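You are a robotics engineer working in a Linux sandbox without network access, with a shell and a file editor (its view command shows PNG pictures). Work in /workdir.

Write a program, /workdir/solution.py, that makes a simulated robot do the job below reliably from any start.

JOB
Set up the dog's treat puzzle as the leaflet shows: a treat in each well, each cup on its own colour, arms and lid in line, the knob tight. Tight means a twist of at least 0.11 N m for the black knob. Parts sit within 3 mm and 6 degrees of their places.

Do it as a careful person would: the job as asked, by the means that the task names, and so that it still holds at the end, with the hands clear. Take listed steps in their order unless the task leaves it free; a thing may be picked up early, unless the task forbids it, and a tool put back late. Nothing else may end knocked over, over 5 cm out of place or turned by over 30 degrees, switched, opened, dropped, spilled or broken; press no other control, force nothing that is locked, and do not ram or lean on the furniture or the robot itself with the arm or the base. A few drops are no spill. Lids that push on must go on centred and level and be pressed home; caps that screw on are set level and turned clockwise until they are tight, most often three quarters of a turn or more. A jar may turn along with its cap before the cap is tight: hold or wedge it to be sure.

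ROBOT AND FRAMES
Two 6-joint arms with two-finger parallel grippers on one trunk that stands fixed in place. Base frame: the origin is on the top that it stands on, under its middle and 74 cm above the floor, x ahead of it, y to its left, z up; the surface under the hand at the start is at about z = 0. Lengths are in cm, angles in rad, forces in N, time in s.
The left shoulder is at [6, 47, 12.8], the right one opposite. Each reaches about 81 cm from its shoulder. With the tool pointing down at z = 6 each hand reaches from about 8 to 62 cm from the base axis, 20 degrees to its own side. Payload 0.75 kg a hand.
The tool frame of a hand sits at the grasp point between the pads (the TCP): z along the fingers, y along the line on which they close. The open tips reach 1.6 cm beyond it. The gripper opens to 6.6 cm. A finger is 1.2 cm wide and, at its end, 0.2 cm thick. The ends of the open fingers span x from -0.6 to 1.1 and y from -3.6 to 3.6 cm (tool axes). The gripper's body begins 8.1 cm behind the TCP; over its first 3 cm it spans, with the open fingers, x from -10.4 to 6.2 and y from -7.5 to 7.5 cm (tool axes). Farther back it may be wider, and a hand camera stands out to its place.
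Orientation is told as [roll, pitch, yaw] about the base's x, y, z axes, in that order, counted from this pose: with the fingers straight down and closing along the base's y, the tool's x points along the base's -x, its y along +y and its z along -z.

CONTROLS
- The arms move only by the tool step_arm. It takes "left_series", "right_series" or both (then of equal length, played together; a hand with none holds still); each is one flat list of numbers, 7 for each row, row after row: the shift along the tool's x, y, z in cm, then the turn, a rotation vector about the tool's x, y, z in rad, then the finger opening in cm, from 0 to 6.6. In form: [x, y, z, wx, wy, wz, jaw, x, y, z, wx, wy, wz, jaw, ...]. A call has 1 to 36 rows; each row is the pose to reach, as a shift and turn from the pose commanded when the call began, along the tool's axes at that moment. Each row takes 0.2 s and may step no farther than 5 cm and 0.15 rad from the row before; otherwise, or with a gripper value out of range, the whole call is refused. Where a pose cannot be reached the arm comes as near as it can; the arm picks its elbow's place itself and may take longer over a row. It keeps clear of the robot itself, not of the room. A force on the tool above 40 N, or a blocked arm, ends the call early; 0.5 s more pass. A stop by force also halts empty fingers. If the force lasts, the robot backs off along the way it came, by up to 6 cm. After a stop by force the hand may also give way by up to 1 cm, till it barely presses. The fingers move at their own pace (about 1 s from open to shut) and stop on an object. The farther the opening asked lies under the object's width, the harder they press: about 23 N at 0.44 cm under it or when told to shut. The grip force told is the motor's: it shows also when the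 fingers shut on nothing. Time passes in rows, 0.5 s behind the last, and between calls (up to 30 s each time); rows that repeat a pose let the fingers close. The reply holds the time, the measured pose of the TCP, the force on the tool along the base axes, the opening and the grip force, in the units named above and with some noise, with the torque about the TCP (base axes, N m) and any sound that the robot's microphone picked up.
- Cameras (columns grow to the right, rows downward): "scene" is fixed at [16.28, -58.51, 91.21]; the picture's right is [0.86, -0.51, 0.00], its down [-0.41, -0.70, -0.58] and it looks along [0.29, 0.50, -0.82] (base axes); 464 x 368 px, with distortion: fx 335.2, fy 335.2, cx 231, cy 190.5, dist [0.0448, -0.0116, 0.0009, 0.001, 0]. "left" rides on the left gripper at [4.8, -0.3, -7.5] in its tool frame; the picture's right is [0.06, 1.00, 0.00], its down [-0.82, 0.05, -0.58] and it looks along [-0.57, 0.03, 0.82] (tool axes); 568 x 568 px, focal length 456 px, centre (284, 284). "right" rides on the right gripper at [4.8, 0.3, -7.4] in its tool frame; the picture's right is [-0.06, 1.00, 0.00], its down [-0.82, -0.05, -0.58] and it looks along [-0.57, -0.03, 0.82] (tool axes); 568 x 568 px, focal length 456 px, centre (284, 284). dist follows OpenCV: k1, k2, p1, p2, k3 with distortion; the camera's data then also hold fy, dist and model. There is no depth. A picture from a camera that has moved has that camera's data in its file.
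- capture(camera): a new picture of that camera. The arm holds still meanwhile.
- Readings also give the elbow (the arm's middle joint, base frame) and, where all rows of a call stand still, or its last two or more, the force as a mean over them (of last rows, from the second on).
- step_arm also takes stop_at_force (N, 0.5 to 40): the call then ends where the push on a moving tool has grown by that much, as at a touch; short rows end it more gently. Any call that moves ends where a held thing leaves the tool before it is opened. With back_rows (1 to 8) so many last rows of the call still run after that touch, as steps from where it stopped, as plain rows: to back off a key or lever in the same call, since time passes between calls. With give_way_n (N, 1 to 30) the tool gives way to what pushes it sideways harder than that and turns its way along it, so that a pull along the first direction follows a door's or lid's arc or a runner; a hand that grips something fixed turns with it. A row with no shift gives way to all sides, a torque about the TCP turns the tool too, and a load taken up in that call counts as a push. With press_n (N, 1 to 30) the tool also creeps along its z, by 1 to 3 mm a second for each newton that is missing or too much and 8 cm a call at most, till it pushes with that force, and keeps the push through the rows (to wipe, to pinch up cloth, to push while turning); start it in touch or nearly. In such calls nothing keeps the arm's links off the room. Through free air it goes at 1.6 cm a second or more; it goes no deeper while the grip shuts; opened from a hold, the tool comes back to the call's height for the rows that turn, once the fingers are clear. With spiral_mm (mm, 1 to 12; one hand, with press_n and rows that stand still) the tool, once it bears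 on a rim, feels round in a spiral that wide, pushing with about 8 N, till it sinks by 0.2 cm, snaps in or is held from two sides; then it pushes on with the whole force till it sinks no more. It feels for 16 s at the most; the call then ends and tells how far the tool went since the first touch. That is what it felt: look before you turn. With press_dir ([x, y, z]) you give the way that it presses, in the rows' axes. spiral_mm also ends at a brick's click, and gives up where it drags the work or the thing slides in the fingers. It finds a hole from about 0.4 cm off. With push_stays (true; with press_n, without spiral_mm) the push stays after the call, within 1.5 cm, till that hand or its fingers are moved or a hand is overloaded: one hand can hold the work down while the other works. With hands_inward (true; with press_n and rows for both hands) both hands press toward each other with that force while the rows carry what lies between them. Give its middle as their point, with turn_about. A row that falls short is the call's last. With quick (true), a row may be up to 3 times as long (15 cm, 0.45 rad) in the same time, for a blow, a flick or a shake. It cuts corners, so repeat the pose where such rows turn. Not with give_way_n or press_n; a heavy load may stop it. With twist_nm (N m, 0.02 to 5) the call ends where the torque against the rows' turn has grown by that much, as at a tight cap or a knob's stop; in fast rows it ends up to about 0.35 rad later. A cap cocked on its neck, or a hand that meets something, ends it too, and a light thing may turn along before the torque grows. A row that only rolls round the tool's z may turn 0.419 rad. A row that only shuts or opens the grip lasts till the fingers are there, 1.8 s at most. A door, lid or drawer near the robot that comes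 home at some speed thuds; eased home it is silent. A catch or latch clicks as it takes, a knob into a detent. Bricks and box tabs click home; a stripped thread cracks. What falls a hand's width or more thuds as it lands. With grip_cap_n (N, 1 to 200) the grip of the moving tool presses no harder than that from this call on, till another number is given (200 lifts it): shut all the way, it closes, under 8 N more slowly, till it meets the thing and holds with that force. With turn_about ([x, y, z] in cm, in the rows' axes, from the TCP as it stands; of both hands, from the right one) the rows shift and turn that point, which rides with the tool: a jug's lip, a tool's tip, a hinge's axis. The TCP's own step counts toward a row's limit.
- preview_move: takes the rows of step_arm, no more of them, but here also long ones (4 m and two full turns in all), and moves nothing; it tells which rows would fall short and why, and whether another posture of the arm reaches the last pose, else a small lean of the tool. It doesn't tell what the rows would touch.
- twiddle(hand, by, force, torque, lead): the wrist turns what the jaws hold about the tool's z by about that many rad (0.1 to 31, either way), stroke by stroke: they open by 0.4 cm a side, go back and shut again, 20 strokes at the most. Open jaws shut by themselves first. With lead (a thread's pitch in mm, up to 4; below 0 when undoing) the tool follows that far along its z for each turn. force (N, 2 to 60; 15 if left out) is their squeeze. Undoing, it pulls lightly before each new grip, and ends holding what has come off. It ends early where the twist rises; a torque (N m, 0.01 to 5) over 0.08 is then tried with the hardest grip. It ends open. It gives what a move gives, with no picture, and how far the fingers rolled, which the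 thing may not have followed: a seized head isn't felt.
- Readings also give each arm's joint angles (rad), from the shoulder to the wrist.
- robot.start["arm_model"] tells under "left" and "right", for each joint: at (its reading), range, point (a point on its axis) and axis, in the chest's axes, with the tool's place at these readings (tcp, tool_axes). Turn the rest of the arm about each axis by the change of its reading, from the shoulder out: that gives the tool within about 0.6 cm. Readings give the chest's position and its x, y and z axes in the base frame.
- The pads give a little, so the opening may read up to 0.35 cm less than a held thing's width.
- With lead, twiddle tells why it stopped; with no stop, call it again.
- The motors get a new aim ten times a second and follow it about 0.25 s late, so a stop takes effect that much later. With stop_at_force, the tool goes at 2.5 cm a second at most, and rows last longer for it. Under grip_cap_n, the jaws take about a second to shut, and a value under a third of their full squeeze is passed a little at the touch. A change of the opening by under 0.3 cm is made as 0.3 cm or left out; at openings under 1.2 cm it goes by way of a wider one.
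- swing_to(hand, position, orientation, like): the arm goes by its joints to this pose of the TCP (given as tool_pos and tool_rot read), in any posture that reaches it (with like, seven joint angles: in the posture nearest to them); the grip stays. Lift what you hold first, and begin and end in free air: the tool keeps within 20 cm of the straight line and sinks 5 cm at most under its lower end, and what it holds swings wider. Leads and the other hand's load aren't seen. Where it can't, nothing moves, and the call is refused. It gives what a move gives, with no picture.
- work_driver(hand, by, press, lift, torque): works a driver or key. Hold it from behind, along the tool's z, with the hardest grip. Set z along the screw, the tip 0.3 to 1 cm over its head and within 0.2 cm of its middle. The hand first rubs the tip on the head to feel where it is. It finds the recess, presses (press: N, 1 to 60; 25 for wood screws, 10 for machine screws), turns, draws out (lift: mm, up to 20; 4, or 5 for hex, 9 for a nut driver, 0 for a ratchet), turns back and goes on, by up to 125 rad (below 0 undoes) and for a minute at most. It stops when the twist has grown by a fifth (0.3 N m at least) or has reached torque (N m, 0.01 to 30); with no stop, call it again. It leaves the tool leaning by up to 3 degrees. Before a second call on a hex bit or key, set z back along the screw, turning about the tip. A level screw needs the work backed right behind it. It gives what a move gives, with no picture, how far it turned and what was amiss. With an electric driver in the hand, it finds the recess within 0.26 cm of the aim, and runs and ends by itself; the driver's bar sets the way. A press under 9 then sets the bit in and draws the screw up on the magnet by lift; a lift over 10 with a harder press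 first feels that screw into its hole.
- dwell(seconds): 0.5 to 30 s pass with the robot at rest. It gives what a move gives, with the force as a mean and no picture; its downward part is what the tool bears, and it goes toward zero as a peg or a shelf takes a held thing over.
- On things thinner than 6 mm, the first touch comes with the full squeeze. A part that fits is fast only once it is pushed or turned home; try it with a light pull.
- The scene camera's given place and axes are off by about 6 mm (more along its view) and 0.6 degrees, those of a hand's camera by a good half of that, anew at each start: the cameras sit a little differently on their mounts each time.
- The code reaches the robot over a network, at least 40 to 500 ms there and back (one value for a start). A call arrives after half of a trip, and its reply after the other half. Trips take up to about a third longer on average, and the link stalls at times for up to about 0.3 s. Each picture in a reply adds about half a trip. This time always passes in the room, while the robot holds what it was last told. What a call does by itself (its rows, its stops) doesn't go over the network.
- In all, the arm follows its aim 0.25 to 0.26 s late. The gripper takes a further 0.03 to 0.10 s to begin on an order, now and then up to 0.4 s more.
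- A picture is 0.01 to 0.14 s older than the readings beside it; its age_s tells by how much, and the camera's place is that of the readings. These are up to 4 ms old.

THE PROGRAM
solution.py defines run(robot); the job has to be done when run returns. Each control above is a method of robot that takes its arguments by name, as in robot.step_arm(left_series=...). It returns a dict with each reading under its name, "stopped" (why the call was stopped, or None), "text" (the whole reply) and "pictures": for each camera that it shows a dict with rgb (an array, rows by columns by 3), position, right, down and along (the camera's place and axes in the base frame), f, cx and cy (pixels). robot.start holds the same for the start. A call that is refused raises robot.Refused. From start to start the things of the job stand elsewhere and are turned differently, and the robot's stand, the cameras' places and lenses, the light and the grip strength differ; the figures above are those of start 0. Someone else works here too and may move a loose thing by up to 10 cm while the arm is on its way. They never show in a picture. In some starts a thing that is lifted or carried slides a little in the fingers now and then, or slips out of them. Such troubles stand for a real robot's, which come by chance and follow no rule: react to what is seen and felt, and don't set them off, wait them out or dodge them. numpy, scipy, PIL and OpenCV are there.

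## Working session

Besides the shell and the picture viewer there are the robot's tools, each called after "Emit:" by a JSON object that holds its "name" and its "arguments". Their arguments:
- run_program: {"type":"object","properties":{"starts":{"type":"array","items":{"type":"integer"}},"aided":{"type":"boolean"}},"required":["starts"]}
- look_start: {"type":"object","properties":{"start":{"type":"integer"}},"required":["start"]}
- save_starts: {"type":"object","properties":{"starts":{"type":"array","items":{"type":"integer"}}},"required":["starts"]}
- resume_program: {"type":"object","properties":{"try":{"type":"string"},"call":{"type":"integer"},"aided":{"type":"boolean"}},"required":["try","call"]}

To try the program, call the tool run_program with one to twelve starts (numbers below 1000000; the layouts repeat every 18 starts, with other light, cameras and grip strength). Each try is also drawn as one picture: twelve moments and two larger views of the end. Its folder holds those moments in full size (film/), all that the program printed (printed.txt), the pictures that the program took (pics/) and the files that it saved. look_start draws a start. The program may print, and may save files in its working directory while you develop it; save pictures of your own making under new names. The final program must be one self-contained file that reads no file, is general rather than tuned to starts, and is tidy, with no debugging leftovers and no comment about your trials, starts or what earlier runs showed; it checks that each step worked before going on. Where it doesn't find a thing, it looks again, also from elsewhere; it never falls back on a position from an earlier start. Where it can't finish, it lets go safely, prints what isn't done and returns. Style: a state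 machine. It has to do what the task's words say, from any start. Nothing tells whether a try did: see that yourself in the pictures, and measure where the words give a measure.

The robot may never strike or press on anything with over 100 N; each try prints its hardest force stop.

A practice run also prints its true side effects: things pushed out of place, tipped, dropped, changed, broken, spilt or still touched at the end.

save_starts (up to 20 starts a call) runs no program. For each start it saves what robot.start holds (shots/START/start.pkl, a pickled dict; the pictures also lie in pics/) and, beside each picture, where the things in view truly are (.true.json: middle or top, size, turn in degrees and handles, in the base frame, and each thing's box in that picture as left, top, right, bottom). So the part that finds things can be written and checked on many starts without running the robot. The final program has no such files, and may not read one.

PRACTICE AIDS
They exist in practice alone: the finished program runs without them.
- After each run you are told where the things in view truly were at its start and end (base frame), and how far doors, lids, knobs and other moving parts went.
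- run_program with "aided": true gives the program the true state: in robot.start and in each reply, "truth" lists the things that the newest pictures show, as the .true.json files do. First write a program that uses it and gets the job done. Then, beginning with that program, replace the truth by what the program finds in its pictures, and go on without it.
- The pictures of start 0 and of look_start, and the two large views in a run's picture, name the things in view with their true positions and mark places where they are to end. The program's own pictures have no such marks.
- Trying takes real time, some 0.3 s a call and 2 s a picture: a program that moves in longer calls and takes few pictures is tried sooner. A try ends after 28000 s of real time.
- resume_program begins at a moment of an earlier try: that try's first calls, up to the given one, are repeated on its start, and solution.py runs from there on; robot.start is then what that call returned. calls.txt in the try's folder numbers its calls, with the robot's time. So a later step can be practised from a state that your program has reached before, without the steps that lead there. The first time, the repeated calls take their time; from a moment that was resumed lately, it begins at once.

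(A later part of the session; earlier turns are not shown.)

View /workdir/dev/m_scene0.png

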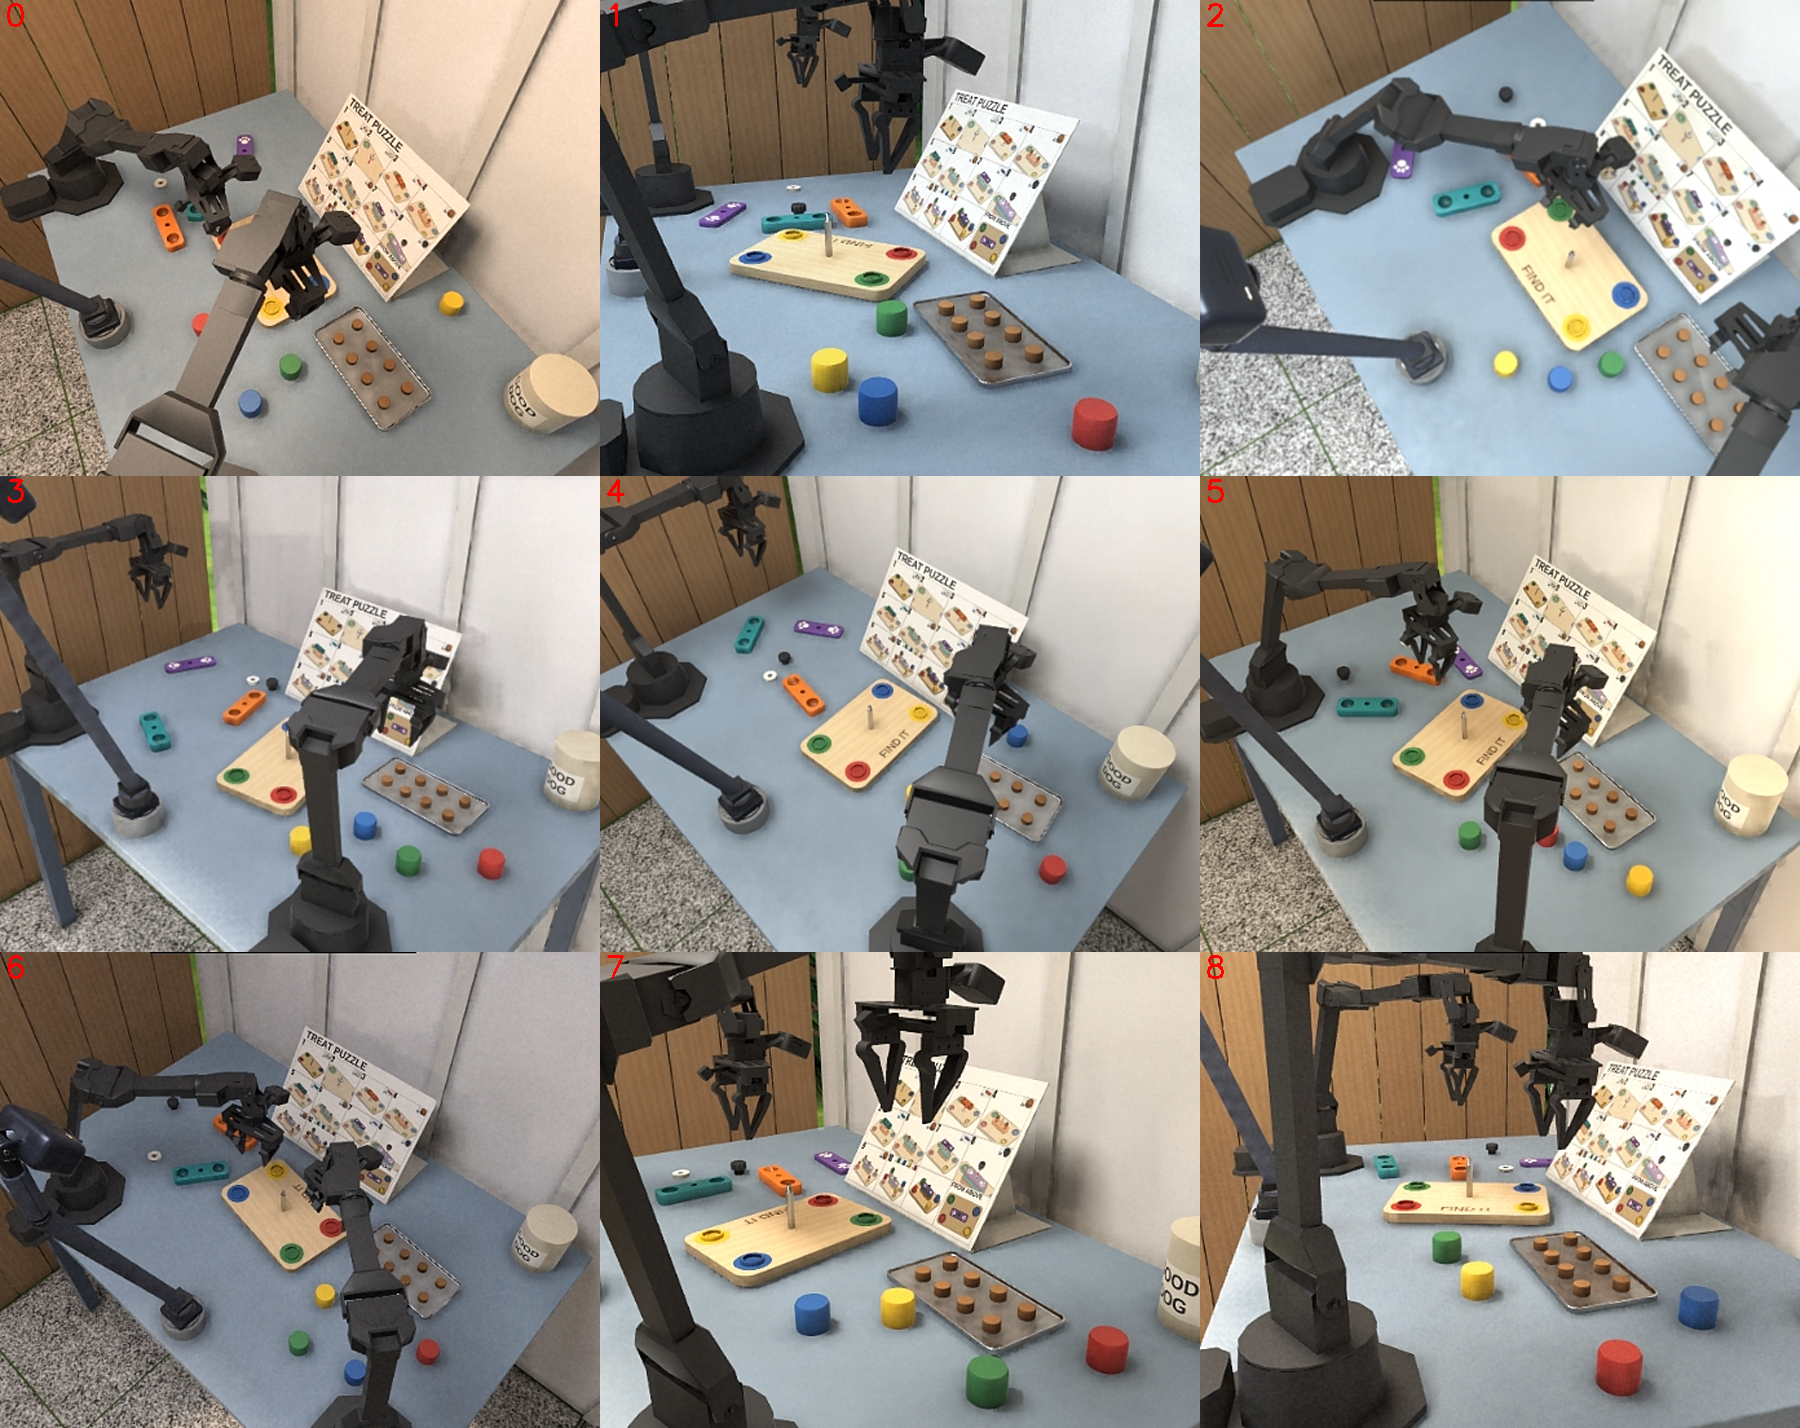

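View /workdir/dev/m_scene1.png

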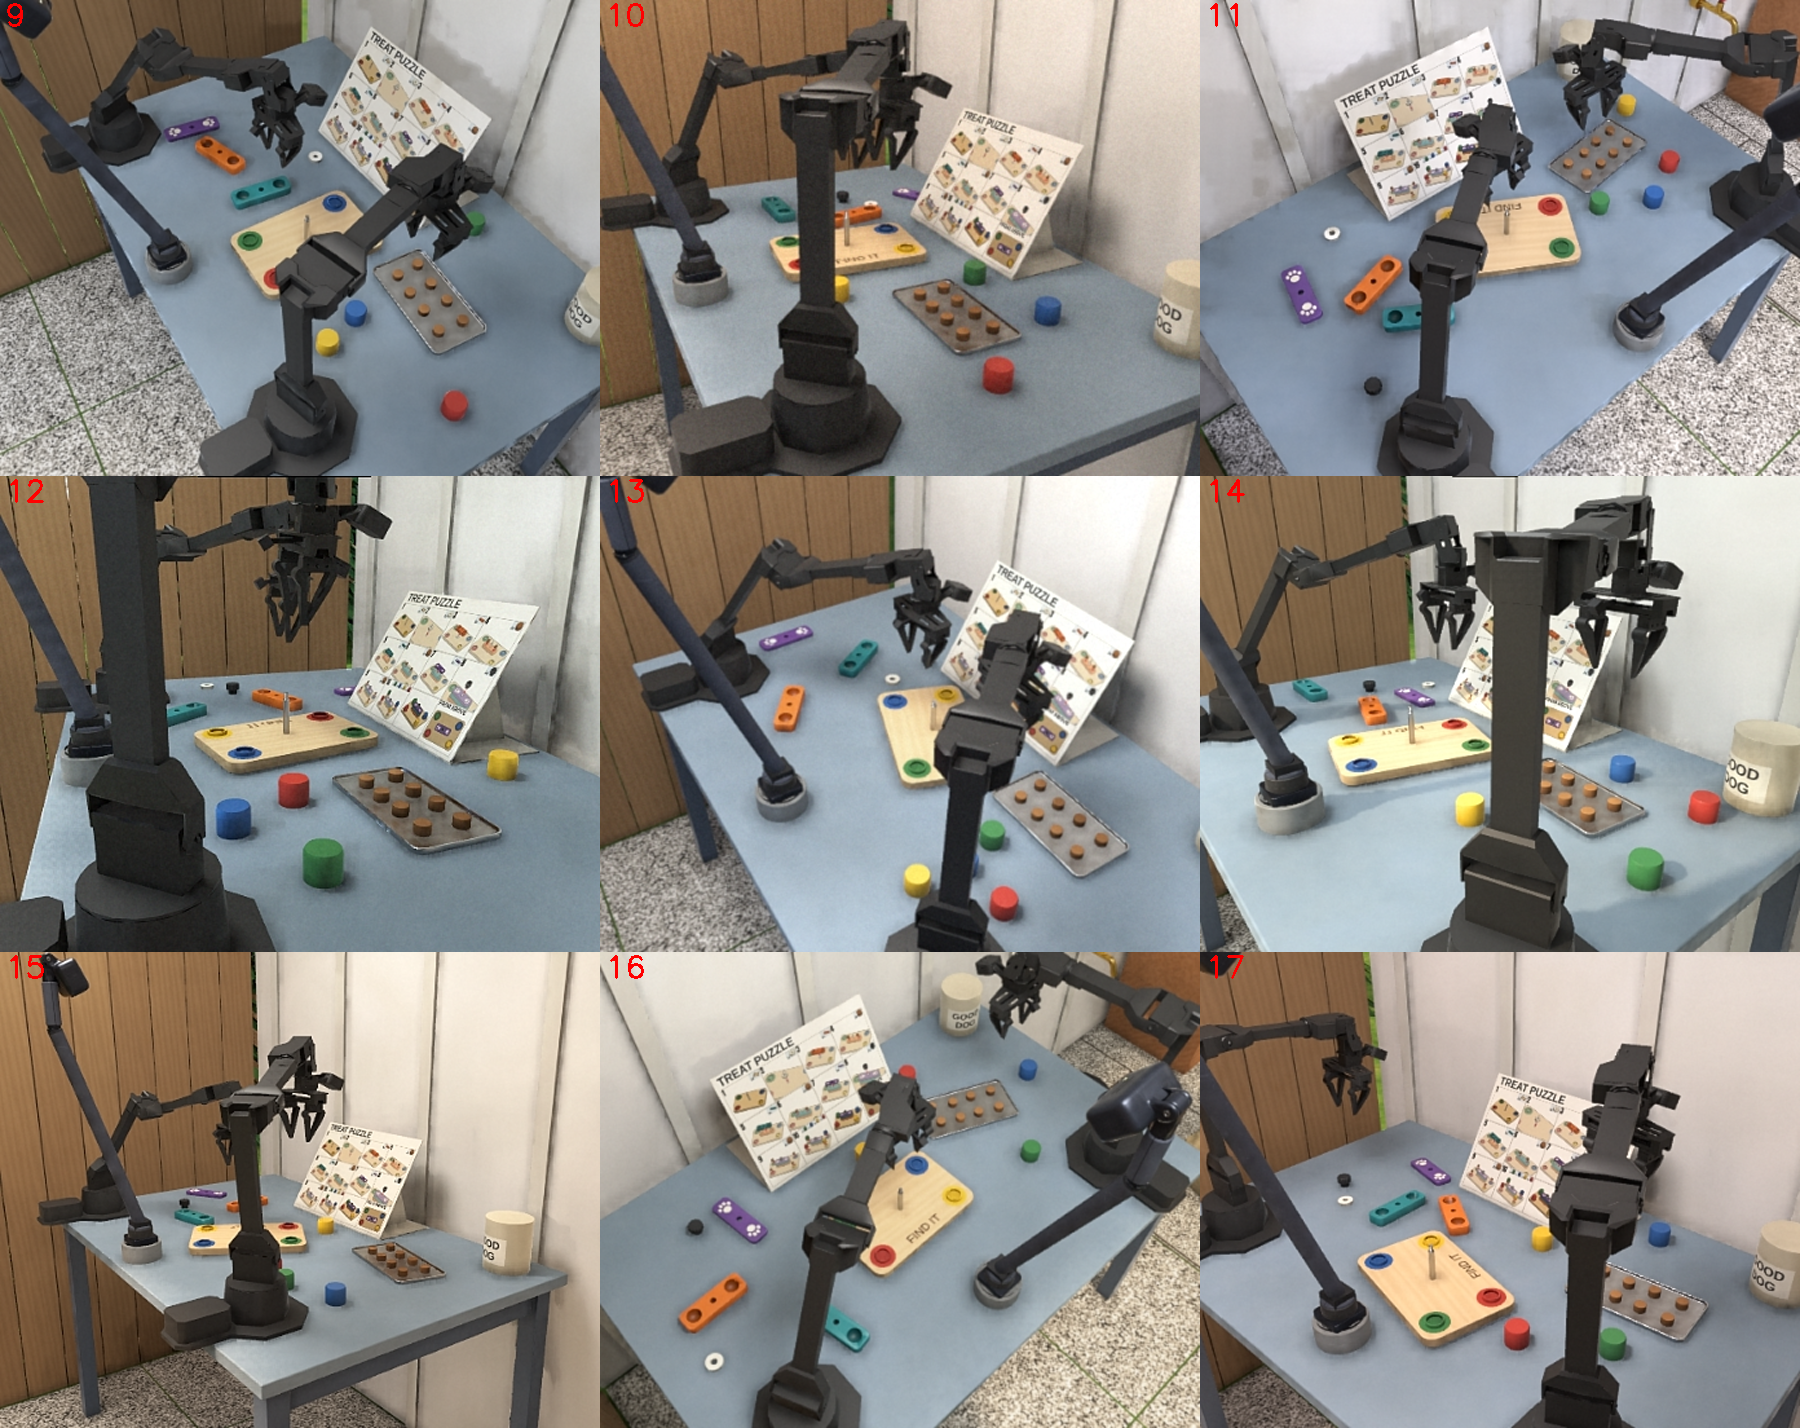

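View /workdir/dev/m_left0.png

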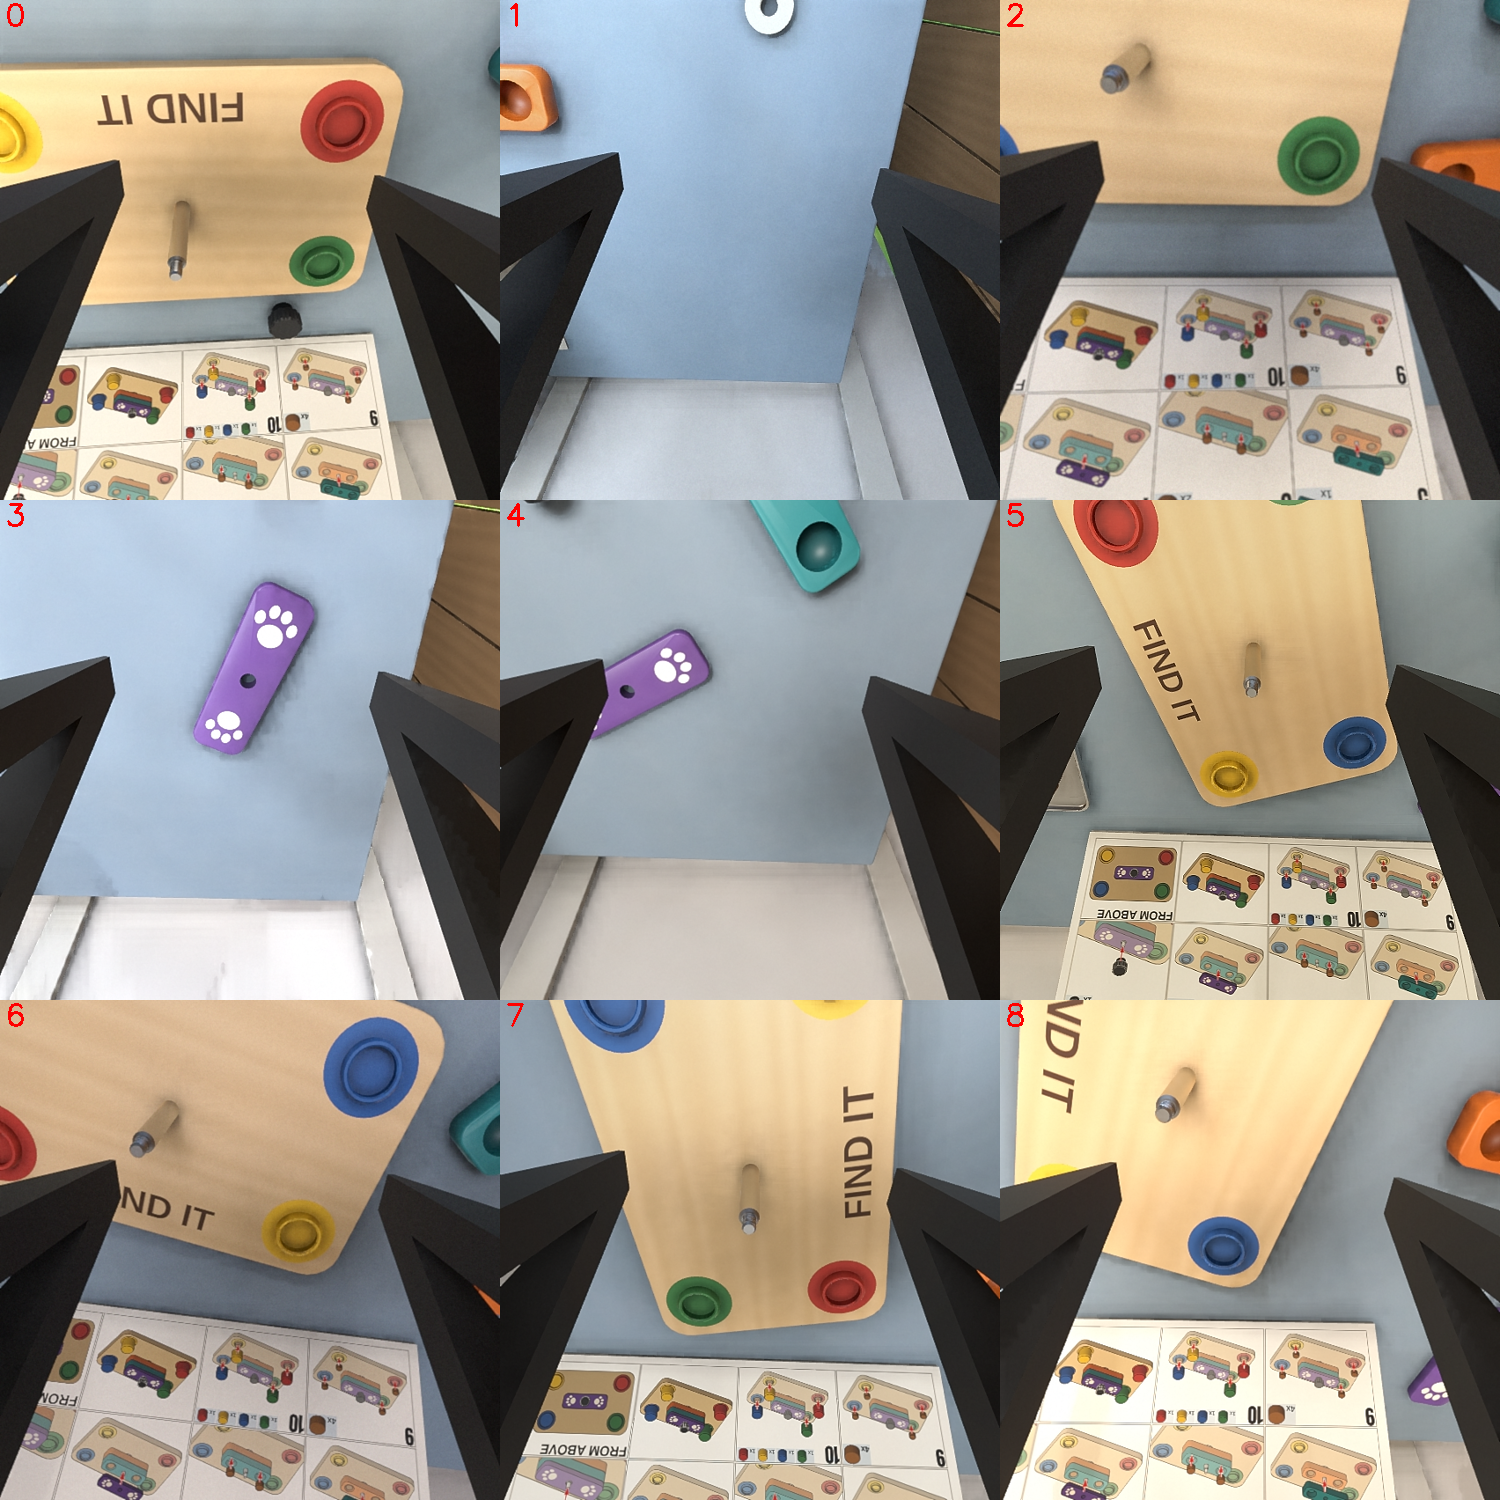

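```bash
cd /workdir; cat > dev/base0.py <<'E'
import numpy as np, cv2, pickle
from scipy.spatial.transform import Rotation as Rot
R0=np.diag([-1.,1.,-1.])
def rot_of(rpy): return Rot.from_euler('xyz',rpy).as_matrix()@R0
class Arm:
    def __init__(s,robot,name):
        s.robot=robot; s.name=name; s.r=robot.start
        s.p=np.array(s.r[name+'_tool_pos']); s.R=rot_of(s.r[name+'_tool_rot']); s.jaw=6.6
    def pos(s): return np.array(s.r[s.name+'_tool_pos'])
    def rot(s): return rot_of(s.r[s.name+'_tool_rot'])
    def move(s,p=None,R=None,jaw=None,step=3.0,ang=0.12,hold=0,**kw):
        p=s.p if p is None else np.array(p,float); R=s.R if R is None else R
        jaw=s.jaw if jaw is None else jaw
        d=s.R.T@(p-s.p); w=Rot.from_matrix(s.R.T@R).as_rotvec()
        n=max(1,int(np.ceil(max(np.linalg.norm(d)/step,np.linalg.norm(w)/ang))))
        rows=[]
        for i in list(range(1,n+1))+[n]*hold: rows+=list(d*i/n)+list(w*i/n)+[jaw]
        s.r=s.robot.step_arm(**{s.name+'_series':[float(x) for x in rows]},**kw)
        s.p,s.R,s.jaw=p,R,jaw
        return s.r
E
cat dev/base0.py > solution.py; cat >> solution.py <<'E'
def run(robot):
    print([m for m in dir(robot) if not m.startswith('_')])
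    L=Arm(robot,'left'); Rr=Arm(robot,'right')
    r=L.move([38,12,30],rot_of([0,-0.5,0]))
    print(r['text']); print(r.keys(), r['pictures'].keys())
    r=robot.capture(camera='left'); print(r['text']); print(r.keys())
    for p in [[50,12,24],[50,2,24],[50,-6,24],[47,12,14],[47,0,14]]:
        r=L.move(p,rot_of([0,-0.6,0])); print(r['text'])
        if 'left' not in r['pictures']: robot.capture(camera='left')
E
```

```text
(no output)
```

Emit:
{"name": "run_program", "arguments": {"starts": [17], "aided": true}}

```text
start 17: the program ran to its end; ended at 11 s after 12 calls; force stops 0; side effects: none; picture: runs/003_start17/film.png
truly, at the start (base frame, cm): puzzle board middle [20.4, -2.2, 5.2], turned 76.0 degrees; red puzzle cup middle [19.5, -24.8, 1.9], turned 111.0 degrees; yellow puzzle cup middle [46.4, -9.4, 1.9], turned 25.0 degrees; blue puzzle cup middle [64.8, -27.7, 1.9], turned -171.0 degrees; green puzzle cup middle [28.5, -38.9, 1.9], turned -76.0 degrees; white spacer middle [29.3, 38.1, 0.5], turned 114.0 degrees; orange puzzle arm middle [41.5, 13.1, 1.2], turned -124.0 degrees; teal puzzle arm middle [35.0, 25.2, 1.2], turned -179.0 degrees; purple puzzle lid middle [53.6, 33.8, 0.6], turned -103.0 degrees; round dog treat middle [40.7, -26.6, 1.2], turned -86.0 degrees; round dog treat middle [40.8, -31.8, 1.2], turned -86.0 degrees; round dog treat middle [41.2, -36.9, 1.2], turned -86.0 degrees; round dog treat middle [41.4, -42.5, 1.2], turned -86.0 degrees; round dog treat middle [46.1, -25.7, 1.2], turned -86.0 degrees; round dog treat middle [46.1, -31.5, 1.2], turned -86.0 degrees; round dog treat middle [47.0, -36.7, 1.2], turned -86.0 degrees
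truly, at the end (base frame, cm): puzzle board middle [20.4, -2.2, 5.2], turned 76.0 degrees; red puzzle cup middle [19.5, -24.8, 1.9], turned 111.0 degrees; yellow puzzle cup middle [46.4, -9.4, 1.9], turned 25.0 degrees; blue puzzle cup middle [64.8, -27.7, 1.9], turned -171.0 degrees; green puzzle cup middle [28.5, -38.9, 1.9], turned -76.0 degrees; white spacer middle [29.3, 38.1, 0.5], turned 114.0 degrees; orange puzzle arm middle [41.5, 13.1, 1.2], turned -124.0 degrees; teal puzzle arm middle [35.0, 25.2, 1.2], turned -179.0 degrees; purple puzzle lid middle [53.6, 33.8, 0.6], turned -103.0 degrees; round dog treat middle [40.7, -26.6, 1.2], turned -86.0 degrees; round dog treat middle [40.8, -31.8, 1.2], turned -86.0 degrees; round dog treat middle [41.2, -36.9, 1.2], turned -86.0 degrees; round dog treat middle [41.4, -42.5, 1.2], turned -86.0 degrees; round dog treat middle [46.1, -25.7, 1.2], turned -86.0 degrees; round dog treat middle [46.1, -31.5, 1.2], turned -86.0 degrees; round dog treat middle [47.0, -36.7, 1.2], turned -86.0 degrees
3.84, -2.269]
chest position: [-0.01, 0.0, 12.8]
chest axes: [[1.0, 0.0, 0.0], [0.0, 1.0, 0.0], [0.0, 0.0, 1.0]]
time: 7.5
left_tool_pos: [50.11, 4.46, 23.65]
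left_tool_rot: [0.015, -0.597, -0.003]
left_contact_force: [-0.9, 1.1, -0.3]
left_moment: [-0.02, 0.02, -0.05]
left_opening: 6.6
left_gripper_force: 0.0
left_joint angles: [0.916, 0.88, 0.0, 0.248, -0.473, 1.627, 0.796]
left_elbow: [22.38, 25.6, 27.29]
left hand out of reach, approached as far as the arm can: row 1 (row 1: the arm is stretched; short by 2.4 cm and 0.0 rad)
right_tool_pos: [34.25, -33.95, 30.69]
right_tool_rot: [-0.01, 0.016, 0.002]
right_contact_force: [1.5, -0.3, 0.4]
right_moment: [0.02, 0.05, -0.01]
right_opening: 6.6
right_gripper_force: 0.1
right_joint angles: [0.435, -0.119, 0.0, 1.442, -0.002, 1.838, 0.431]
right_elbow: [8.2, -46.0, 43.3]
left joints allow a turn about the tool's z of: [3.84, -2.269]
chest position: [-0.01, 0.0, 12.8]
chest axes: [[1.0, 0.0, 0.0], [0.0, 1.0, 0.0], [0.0, 0.0, 1.0]]
time: 9.8
left_tool_pos: [46.76, 22.1, 13.27]
left_tool_rot: [0.024, -0.588, -0.018]
left_contact_force: [2.8, -2.6, -0.7]
left_moment: [0.07, 0.02, -0.01]
left_opening: 6.6
left_gripper_force: 0.1
left_joint angles: [0.703, 0.178, 0.0, 1.784, -0.543, 0.796, 1.002]
left_elbow: [14.51, 39.8, 41.28]
right_tool_pos: [34.25, -33.95, 30.69]
right_tool_rot: [-0.01, 0.016, 0.002]
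right_contact_force: [0.0, 1.1, 0.1]
right_moment: [0.02, 0.01, 0.0]
right_opening: 6.6
right_gripper_force: 0.1
right_joint angles: [0.435, -0.119, 0.0, 1.442, -0.003, 1.838, 0.431]
right_elbow: [8.2, -46.0, 43.3]
left joints allow a turn about the tool's z of: [4.014, -1.92]
chest position: [-0.01, 0.0, 12.8]
chest axes: [[1.0, 0.0, 0.0], [0.0, 1.0, 0.0], [0.0, 0.0, 1.0]]
time: 11.3
left_tool_pos: [46.67, 10.75, 13.58]
left_tool_rot: [0.024, -0.597, -0.019]
left_contact_force: [-3.2, 4.5, -0.4]
left_moment: [0.03, 0.0, -0.07]
left_opening: 6.6
left_gripper_force: 0.1
left_joint angles: [0.892, 0.428, 0.0, 1.398, -0.559, 1.002, 1.112]
left_elbow: [17.2, 33.09, 37.6]
right_tool_pos: [34.24, -33.95, 30.69]
right_tool_rot: [-0.01, 0.016, 0.002]
right_contact_force: [1.3, -0.5, 0.3]
right_moment: [0.0, 0.01, -0.04]
right_opening: 6.6
right_gripper_force: 0.1
right_joint angles: [0.435, -0.119, 0.0, 1.442, -0.003, 1.838, 0.431]
right_elbow: [8.2, -46.0, 43.3]
left joints allow a turn about the tool's z of: [4.189, -1.92]
chest position: [-0.01, 0.0, 12.8]
chest axes: [[1.0, 0.0, 0.0], [0.0, 1.0, 0.0], [0.0, 0.0, 1.0]]
```

```bash
cd /workdir/runs/003_start17; ls . pics; cat calls.txt; head -60 printed.txt
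```

```text
.:
calls.txt
film
film.png
pics
printed.txt
solution.py

pics:
000_left.json
000_left.png
000_right.json
000_right.png
000_scene.json
000_scene.png
002_left.json
002_left.png
004_left.json
004_left.png
007_left.json
007_left.png
009_left.json
009_left.png
011_left.json
011_left.png
014_left.json
014_left.png
1 3.2 s step_arm
2 3.4 s capture
3 5.0 s step_arm
4 5.1 s capture
5 6.6 s step_arm
6 6.7 s capture
7 7.5 s step_arm
8 7.5 s capture
9 9.8 s step_arm
10 9.9 s capture
11 11.3 s step_arm
12 11.4 s capture
['Refused', 'start']
time: 3.2
left_tool_pos: [37.86, 12.07, 29.58]
left_tool_rot: [0.021, -0.497, -0.014]
left_contact_force: [-1.9, 3.1, -1.6]
left_moment: [-0.02, -0.02, -0.08]
left_opening: 6.6
left_gripper_force: 0.1
left_joint angles: [1.005, 0.22, 0.0, 1.136, -0.422, 1.52, 0.96]
left_elbow: [12.59, 36.64, 40.81]
right_tool_pos: [34.25, -33.95, 30.7]
right_tool_rot: [-0.01, 0.016, 0.002]
right_contact_force: [0.1, 0.1, 1.1]
right_moment: [0.06, -0.01, -0.03]
right_opening: 6.6
right_gripper_force: 0.0
right_joint angles: [0.435, -0.119, 0.0, 1.44, -0.002, 1.838, 0.431]
right_elbow: [8.2, -46.0, 43.3]
left joints allow a turn about the tool's z of: [4.014, -2.094]
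chest position: [-0.01, 0.0, 12.8]
chest axes: [[1.0, 0.0, 0.0], [0.0, 1.0, 0.0], [0.0, 0.0, 1.0]]
dict_keys(['stopped', 'text', 'time', 'left_tool_pos', 'left_tool_rot', 'left_contact_force', 'left_moment', 'left_opening', 'left_gripper_force', 'left_joint angles', 'left_elbow', 'right_tool_pos', 'right_tool_rot', 'right_contact_force', 'right_moment', 'right_opening', 'right_gripper_force', 'right_joint angles', 'right_elbow', "left joints allow a turn about the tool's z of", 'chest position', 'chest axes', 'truth', 'pictures']) dict_keys([])
taken
dict_keys(['stopped', 'text', 'taken', 'truth', 'pictures'])
time: 5.0
left_tool_pos: [49.64, 11.93, 23.63]
left_tool_rot: [0.018, -0.59, -0.011]
left_contact_force: [-3.9, 4.3, -2.2]
left_moment: [-0.04, 0.07, 0.04]
left_opening: 6.6
left_gripper_force: 0.0
left_joint angles: [0.827, 0.44, 0.0, 1.037, -0.45, 1.279, 0.867]
left_elbow: [18.3, 33.59, 37.4]
right_tool_pos: [34.25, -33.95, 30.7]
right_tool_rot: [-0.01, 0.016, 0.002]
right_contact_force: [-0.2, 0.0, 0.9]
right_moment: [0.0, 0.05, 0.01]
right_opening: 6.6
right_gripper_force: 0.1
right_joint angles: [0.435, -0.119, 0.0, 1.442, -0.002, 1.838, 0.431]
right_elbow: [8.2, -46.0, 43.3]
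left joints allow a turn about the tool's z of: [3.84, -2.094]
chest position: [-0.01, 0.0, 12.8]
chest axes: [[1.0, 0.0, 0.0], [0.0, 1.0, 0.0], [0.0, 0.0, 1.0]]
time: 6.6
left_tool_pos: [50.09, 4.48, 23.44]
left_tool_rot: [0.023, -0.592, -0.009]
left_contact_force: [-1.9, 2.4, -1.1]
left_moment: [-0.11, 0.01, 0.02]
left_opening: 6.6
left_gripper_force: 0.0
left_joint angles: [0.916, 0.869, 0.0, 0.276, -0.469, 1.616, 0.798]
left_elbow: [22.3, 25.8, 27.58]
left hand out of reach, approached as far as the arm can: row 4 (row 4: the arm is stretched; short by 2.4 cm and 0.0 rad)
right_tool_pos: [34.25, -33.95, 30.69]
right_tool_rot: [-0.01, 0.016, 0.002]
right_contact_force: [0.2, -0.5, 0.3]
right_moment: [0.0, 0.03, 0.03]
right_opening: 6.6
right_gripper_force: 0.0
```

View /workdir/runs/003_start17/film.png

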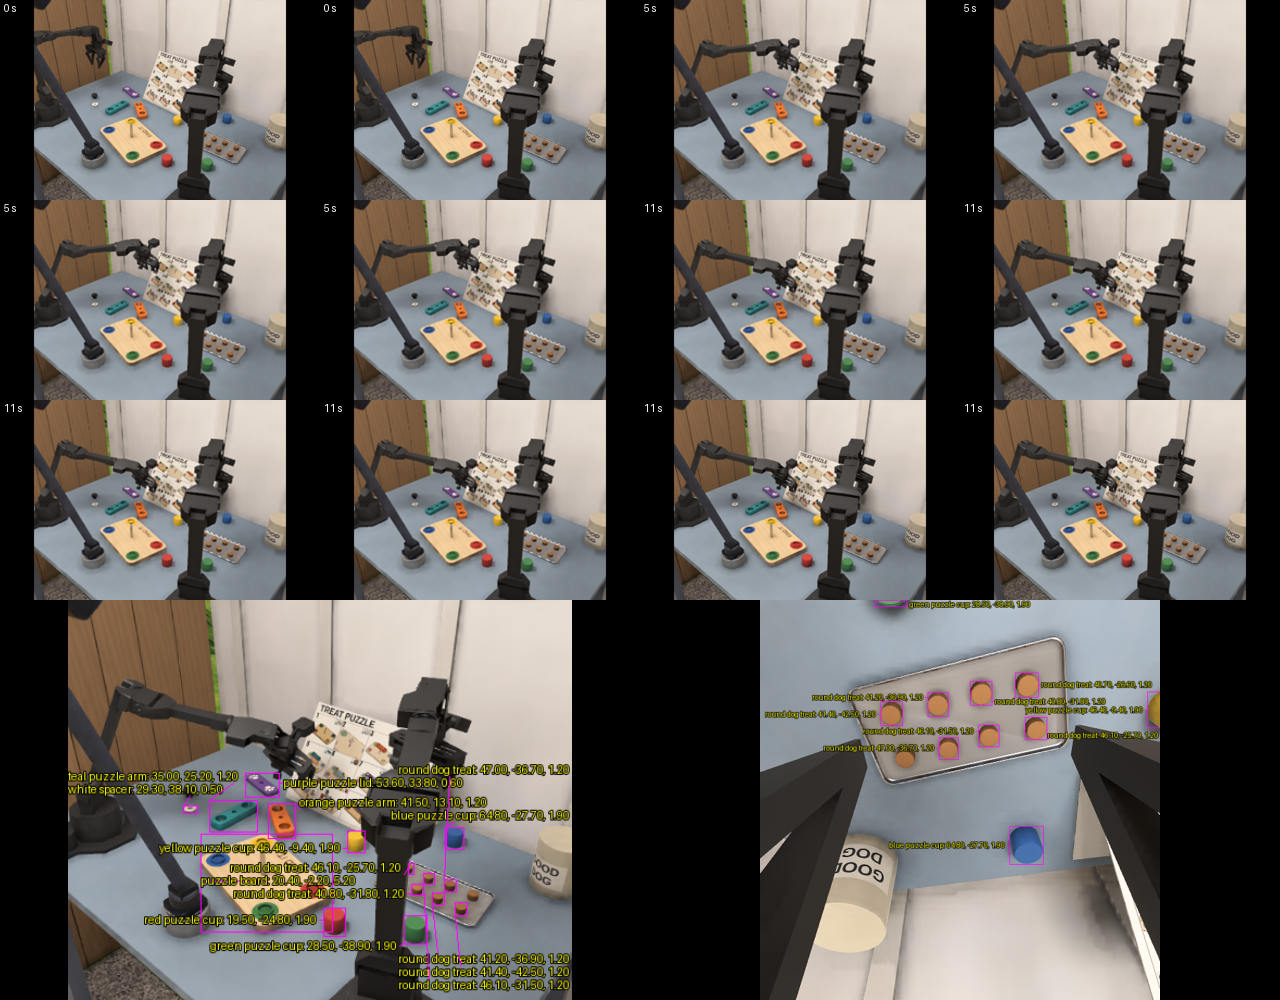

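```bash
cd /workdir/runs/003_start17/pics; python3 -c "
import cv2,numpy as np
ims=[cv2.resize(cv2.imread(f'{n}_left.png')[::-1,::-1],None,fx=1.5,fy=1.5,interpolation=cv2.INTER_CUBIC) for n in ['002','004','007','014']]
cv2.imwrite('/workdir/dev/v.png',np.vstack([np.hstack(ims[:2]),np.hstack(ims[2:])]))"
```

```text
(no output)
```

View /workdir/dev/v.png

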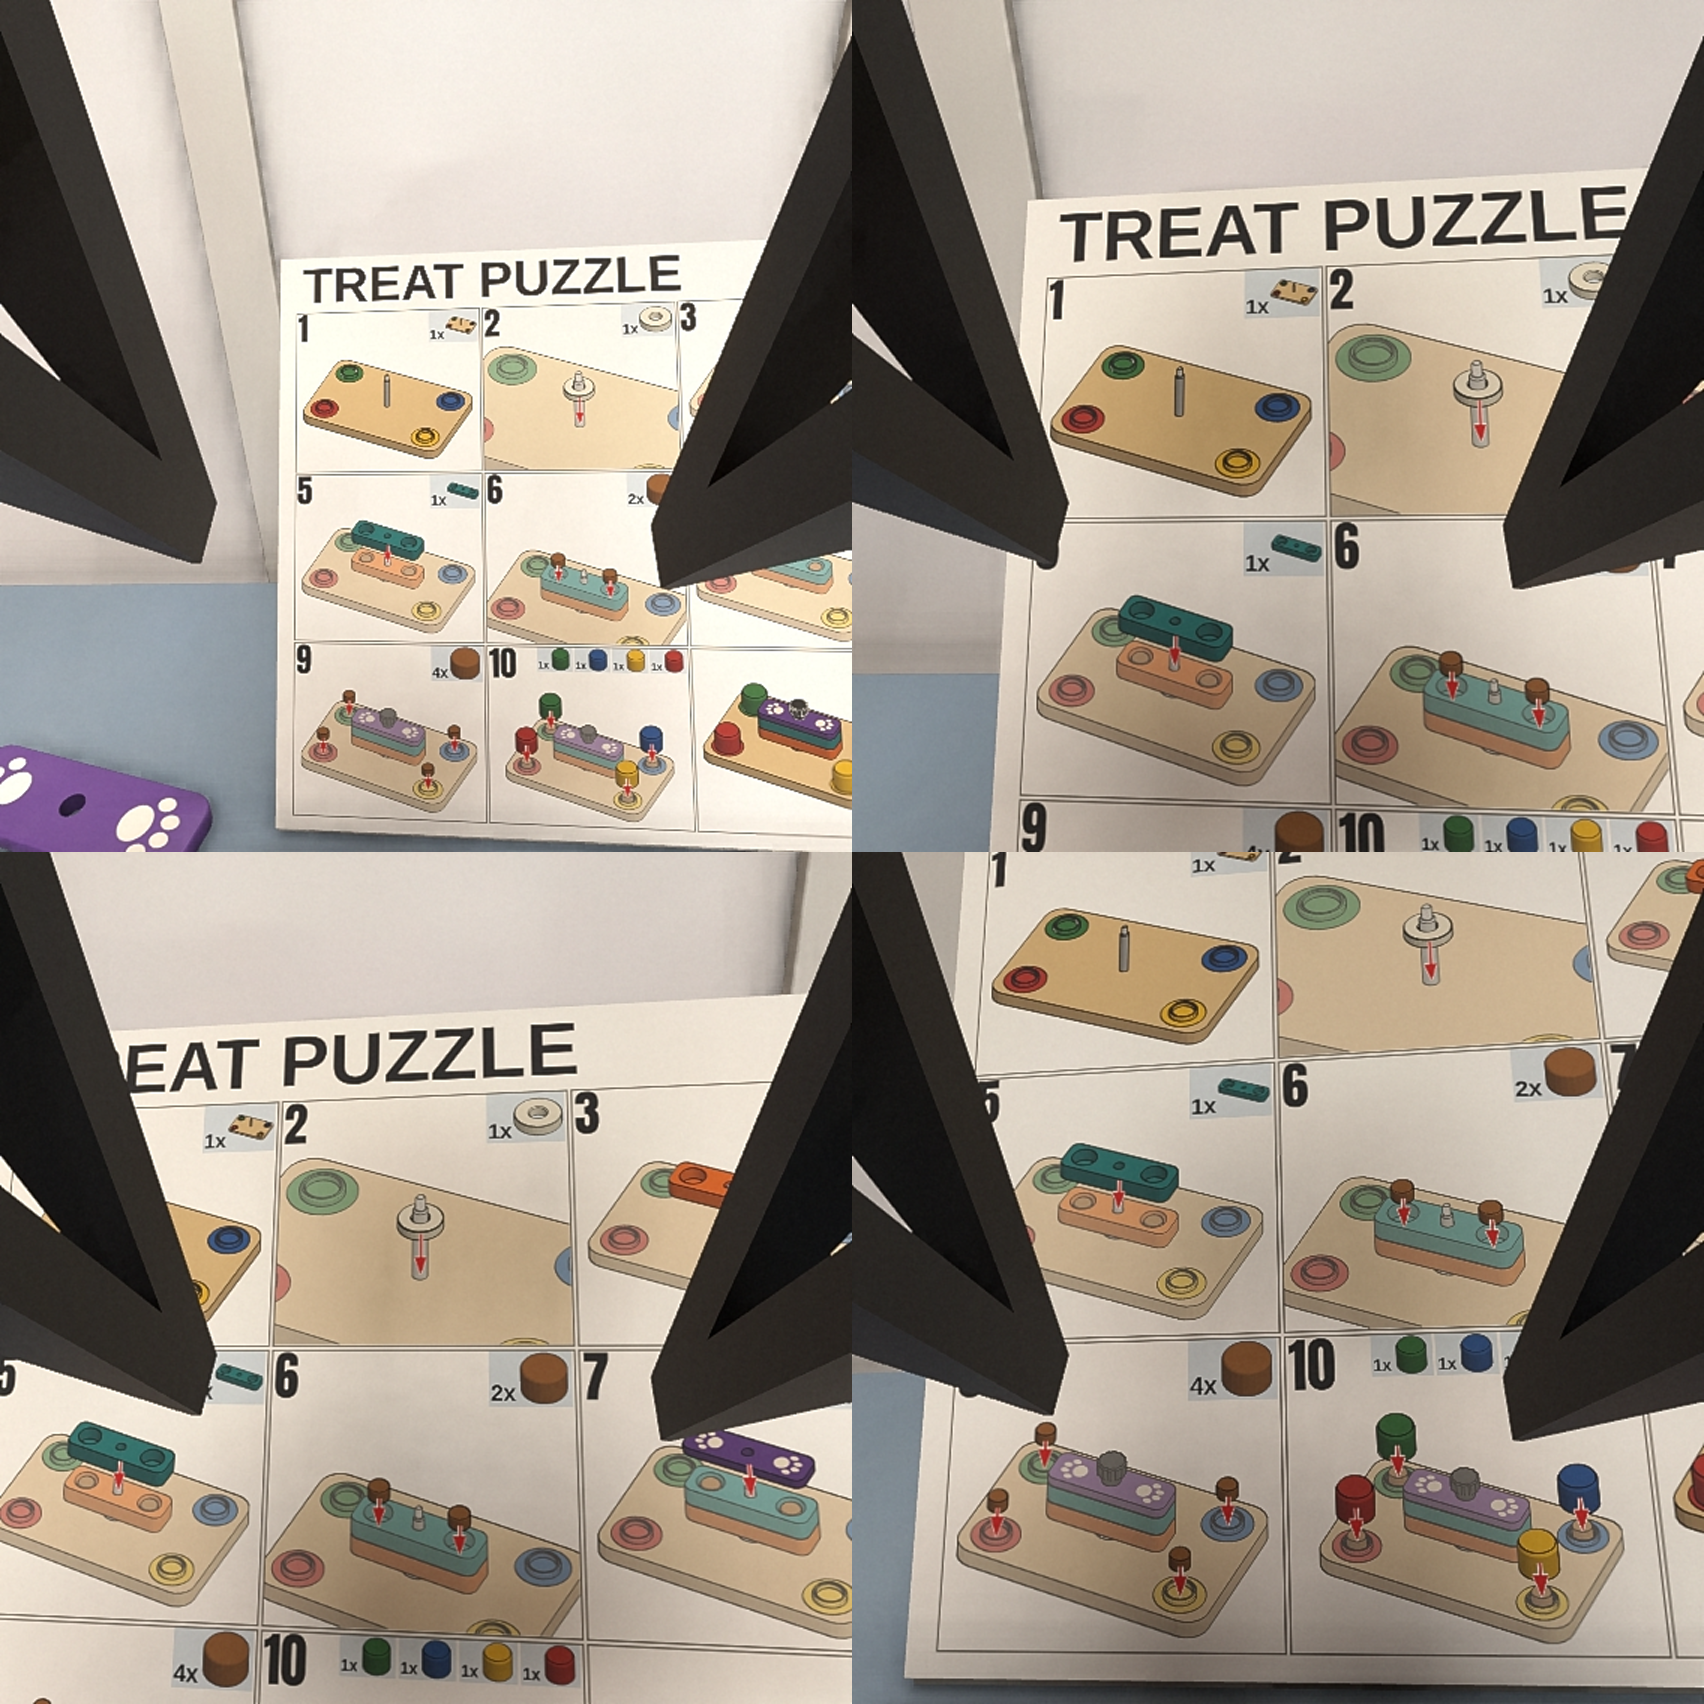

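```bash
cd /workdir; cat > dev/base1.py <<'E'
import numpy as np, cv2, pickle
from scipy.spatial.transform import Rotation as Rot
R0=np.diag([-1.,1.,-1.])
def rot_of(rpy): return Rot.from_euler('xyz',rpy).as_matrix()@R0
def pose_R(yaw,tilt=0): return rot_of([0,-tilt,yaw])
SH={'left':np.array([6,47,12.8]),'right':np.array([6,-47,12.8])}
def azim(name,p): d=np.array(p)-SH[name]; return np.arctan2(d[1],d[0])
def wrist_dist(name,p,R): return np.linalg.norm(np.array(p)-20*R[:,2]-SH[name])
LOG=[]
class Arm:
    def __init__(s,robot,name):
        s.robot=robot; s.name=name; s.r=robot.start; s.jaw=6.6
    def pos(s): return np.array(s.r[s.name+'_tool_pos'])
    def rot(s): return rot_of(s.r[s.name+'_tool_rot'])
    def move(s,p=None,R=None,jaw=None,step=3.0,ang=0.12,hold=0,**kw):
        p0,R0_=s.pos(),s.rot()
        p=p0 if p is None else np.array(p,float); R=R0_ if R is None else R
        jaw=s.jaw if jaw is None else jaw
        d=R0_.T@(p-p0); w=Rot.from_matrix(R0_.T@R).as_rotvec()
        n=max(1,int(np.ceil(max(np.linalg.norm(d)/step,np.linalg.norm(w)/ang))))
        rows=[]
        for i in list(range(1,n+1))+[n]*hold: rows+=list(d*i/n)+list(w*i/n)+[jaw]
        s.r=s.robot.step_arm(**{s.name+'_series':[float(x) for x in rows]},**kw)
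        s.jaw=jaw
        return s.r
    def snap(s,tag=''):
        c=s.robot.capture(camera=s.name)
        LOG.append(dict(tag=tag,hand=s.name,r={k:v for k,v in s.r.items() if k!='pictures'},pic=c['pictures'][s.name],truth=c.get('truth')))
        return c
E
cat dev/base1.py > solution.py; cat >> solution.py <<'E'
def run(robot):
    A={n:Arm(robot,n) for n in ('left','right')}
    b=[t for t in robot.start['truth'] if t['name']=='puzzle board'][0]
    c=np.array(b['centre']); c[2]=1.8
    rng=np.random.default_rng(1)
    def park(n):
        A[n].move([30,SH[n][1]*0.9,26],pose_R(0))
    park('left'); park('right')
    for n,a in A.items():
        k=0
        while k<26:
            tilt=rng.choice([-0.5,-0.25,0,0,0,0.25]); rel=rng.uniform(-1.4,1.4)
            yaw=azim(n,c)+rel; R=pose_R(yaw,tilt)
            along=R@np.array([-0.57,0,0.82]); dist=rng.uniform(24,36)
            look=R@np.array([-0.42,0,0.9])
            cam=c+np.r_[rng.uniform(-3,3,2),0]-dist*look
            p=cam-R@np.array([4.8,0,-7.5])
            if p[2]<14 or wrist_dist(n,p,R)>59.5 or np.hypot(p[0],p[1])<20: continue
            a.move(p,R,hold=2); a.snap(); k+=1
            print(n,np.round(a.pos()-p,2),np.round(np.degrees(Rot.from_matrix(a.rot()@R.T).as_rotvec()),2),a.r['stopped'])
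        park(n)
    pickle.dump(dict(log=LOG,model=robot.start['arm_model'],board=b),open('log.pkl','wb'))
E
```

```text
(no output)
```

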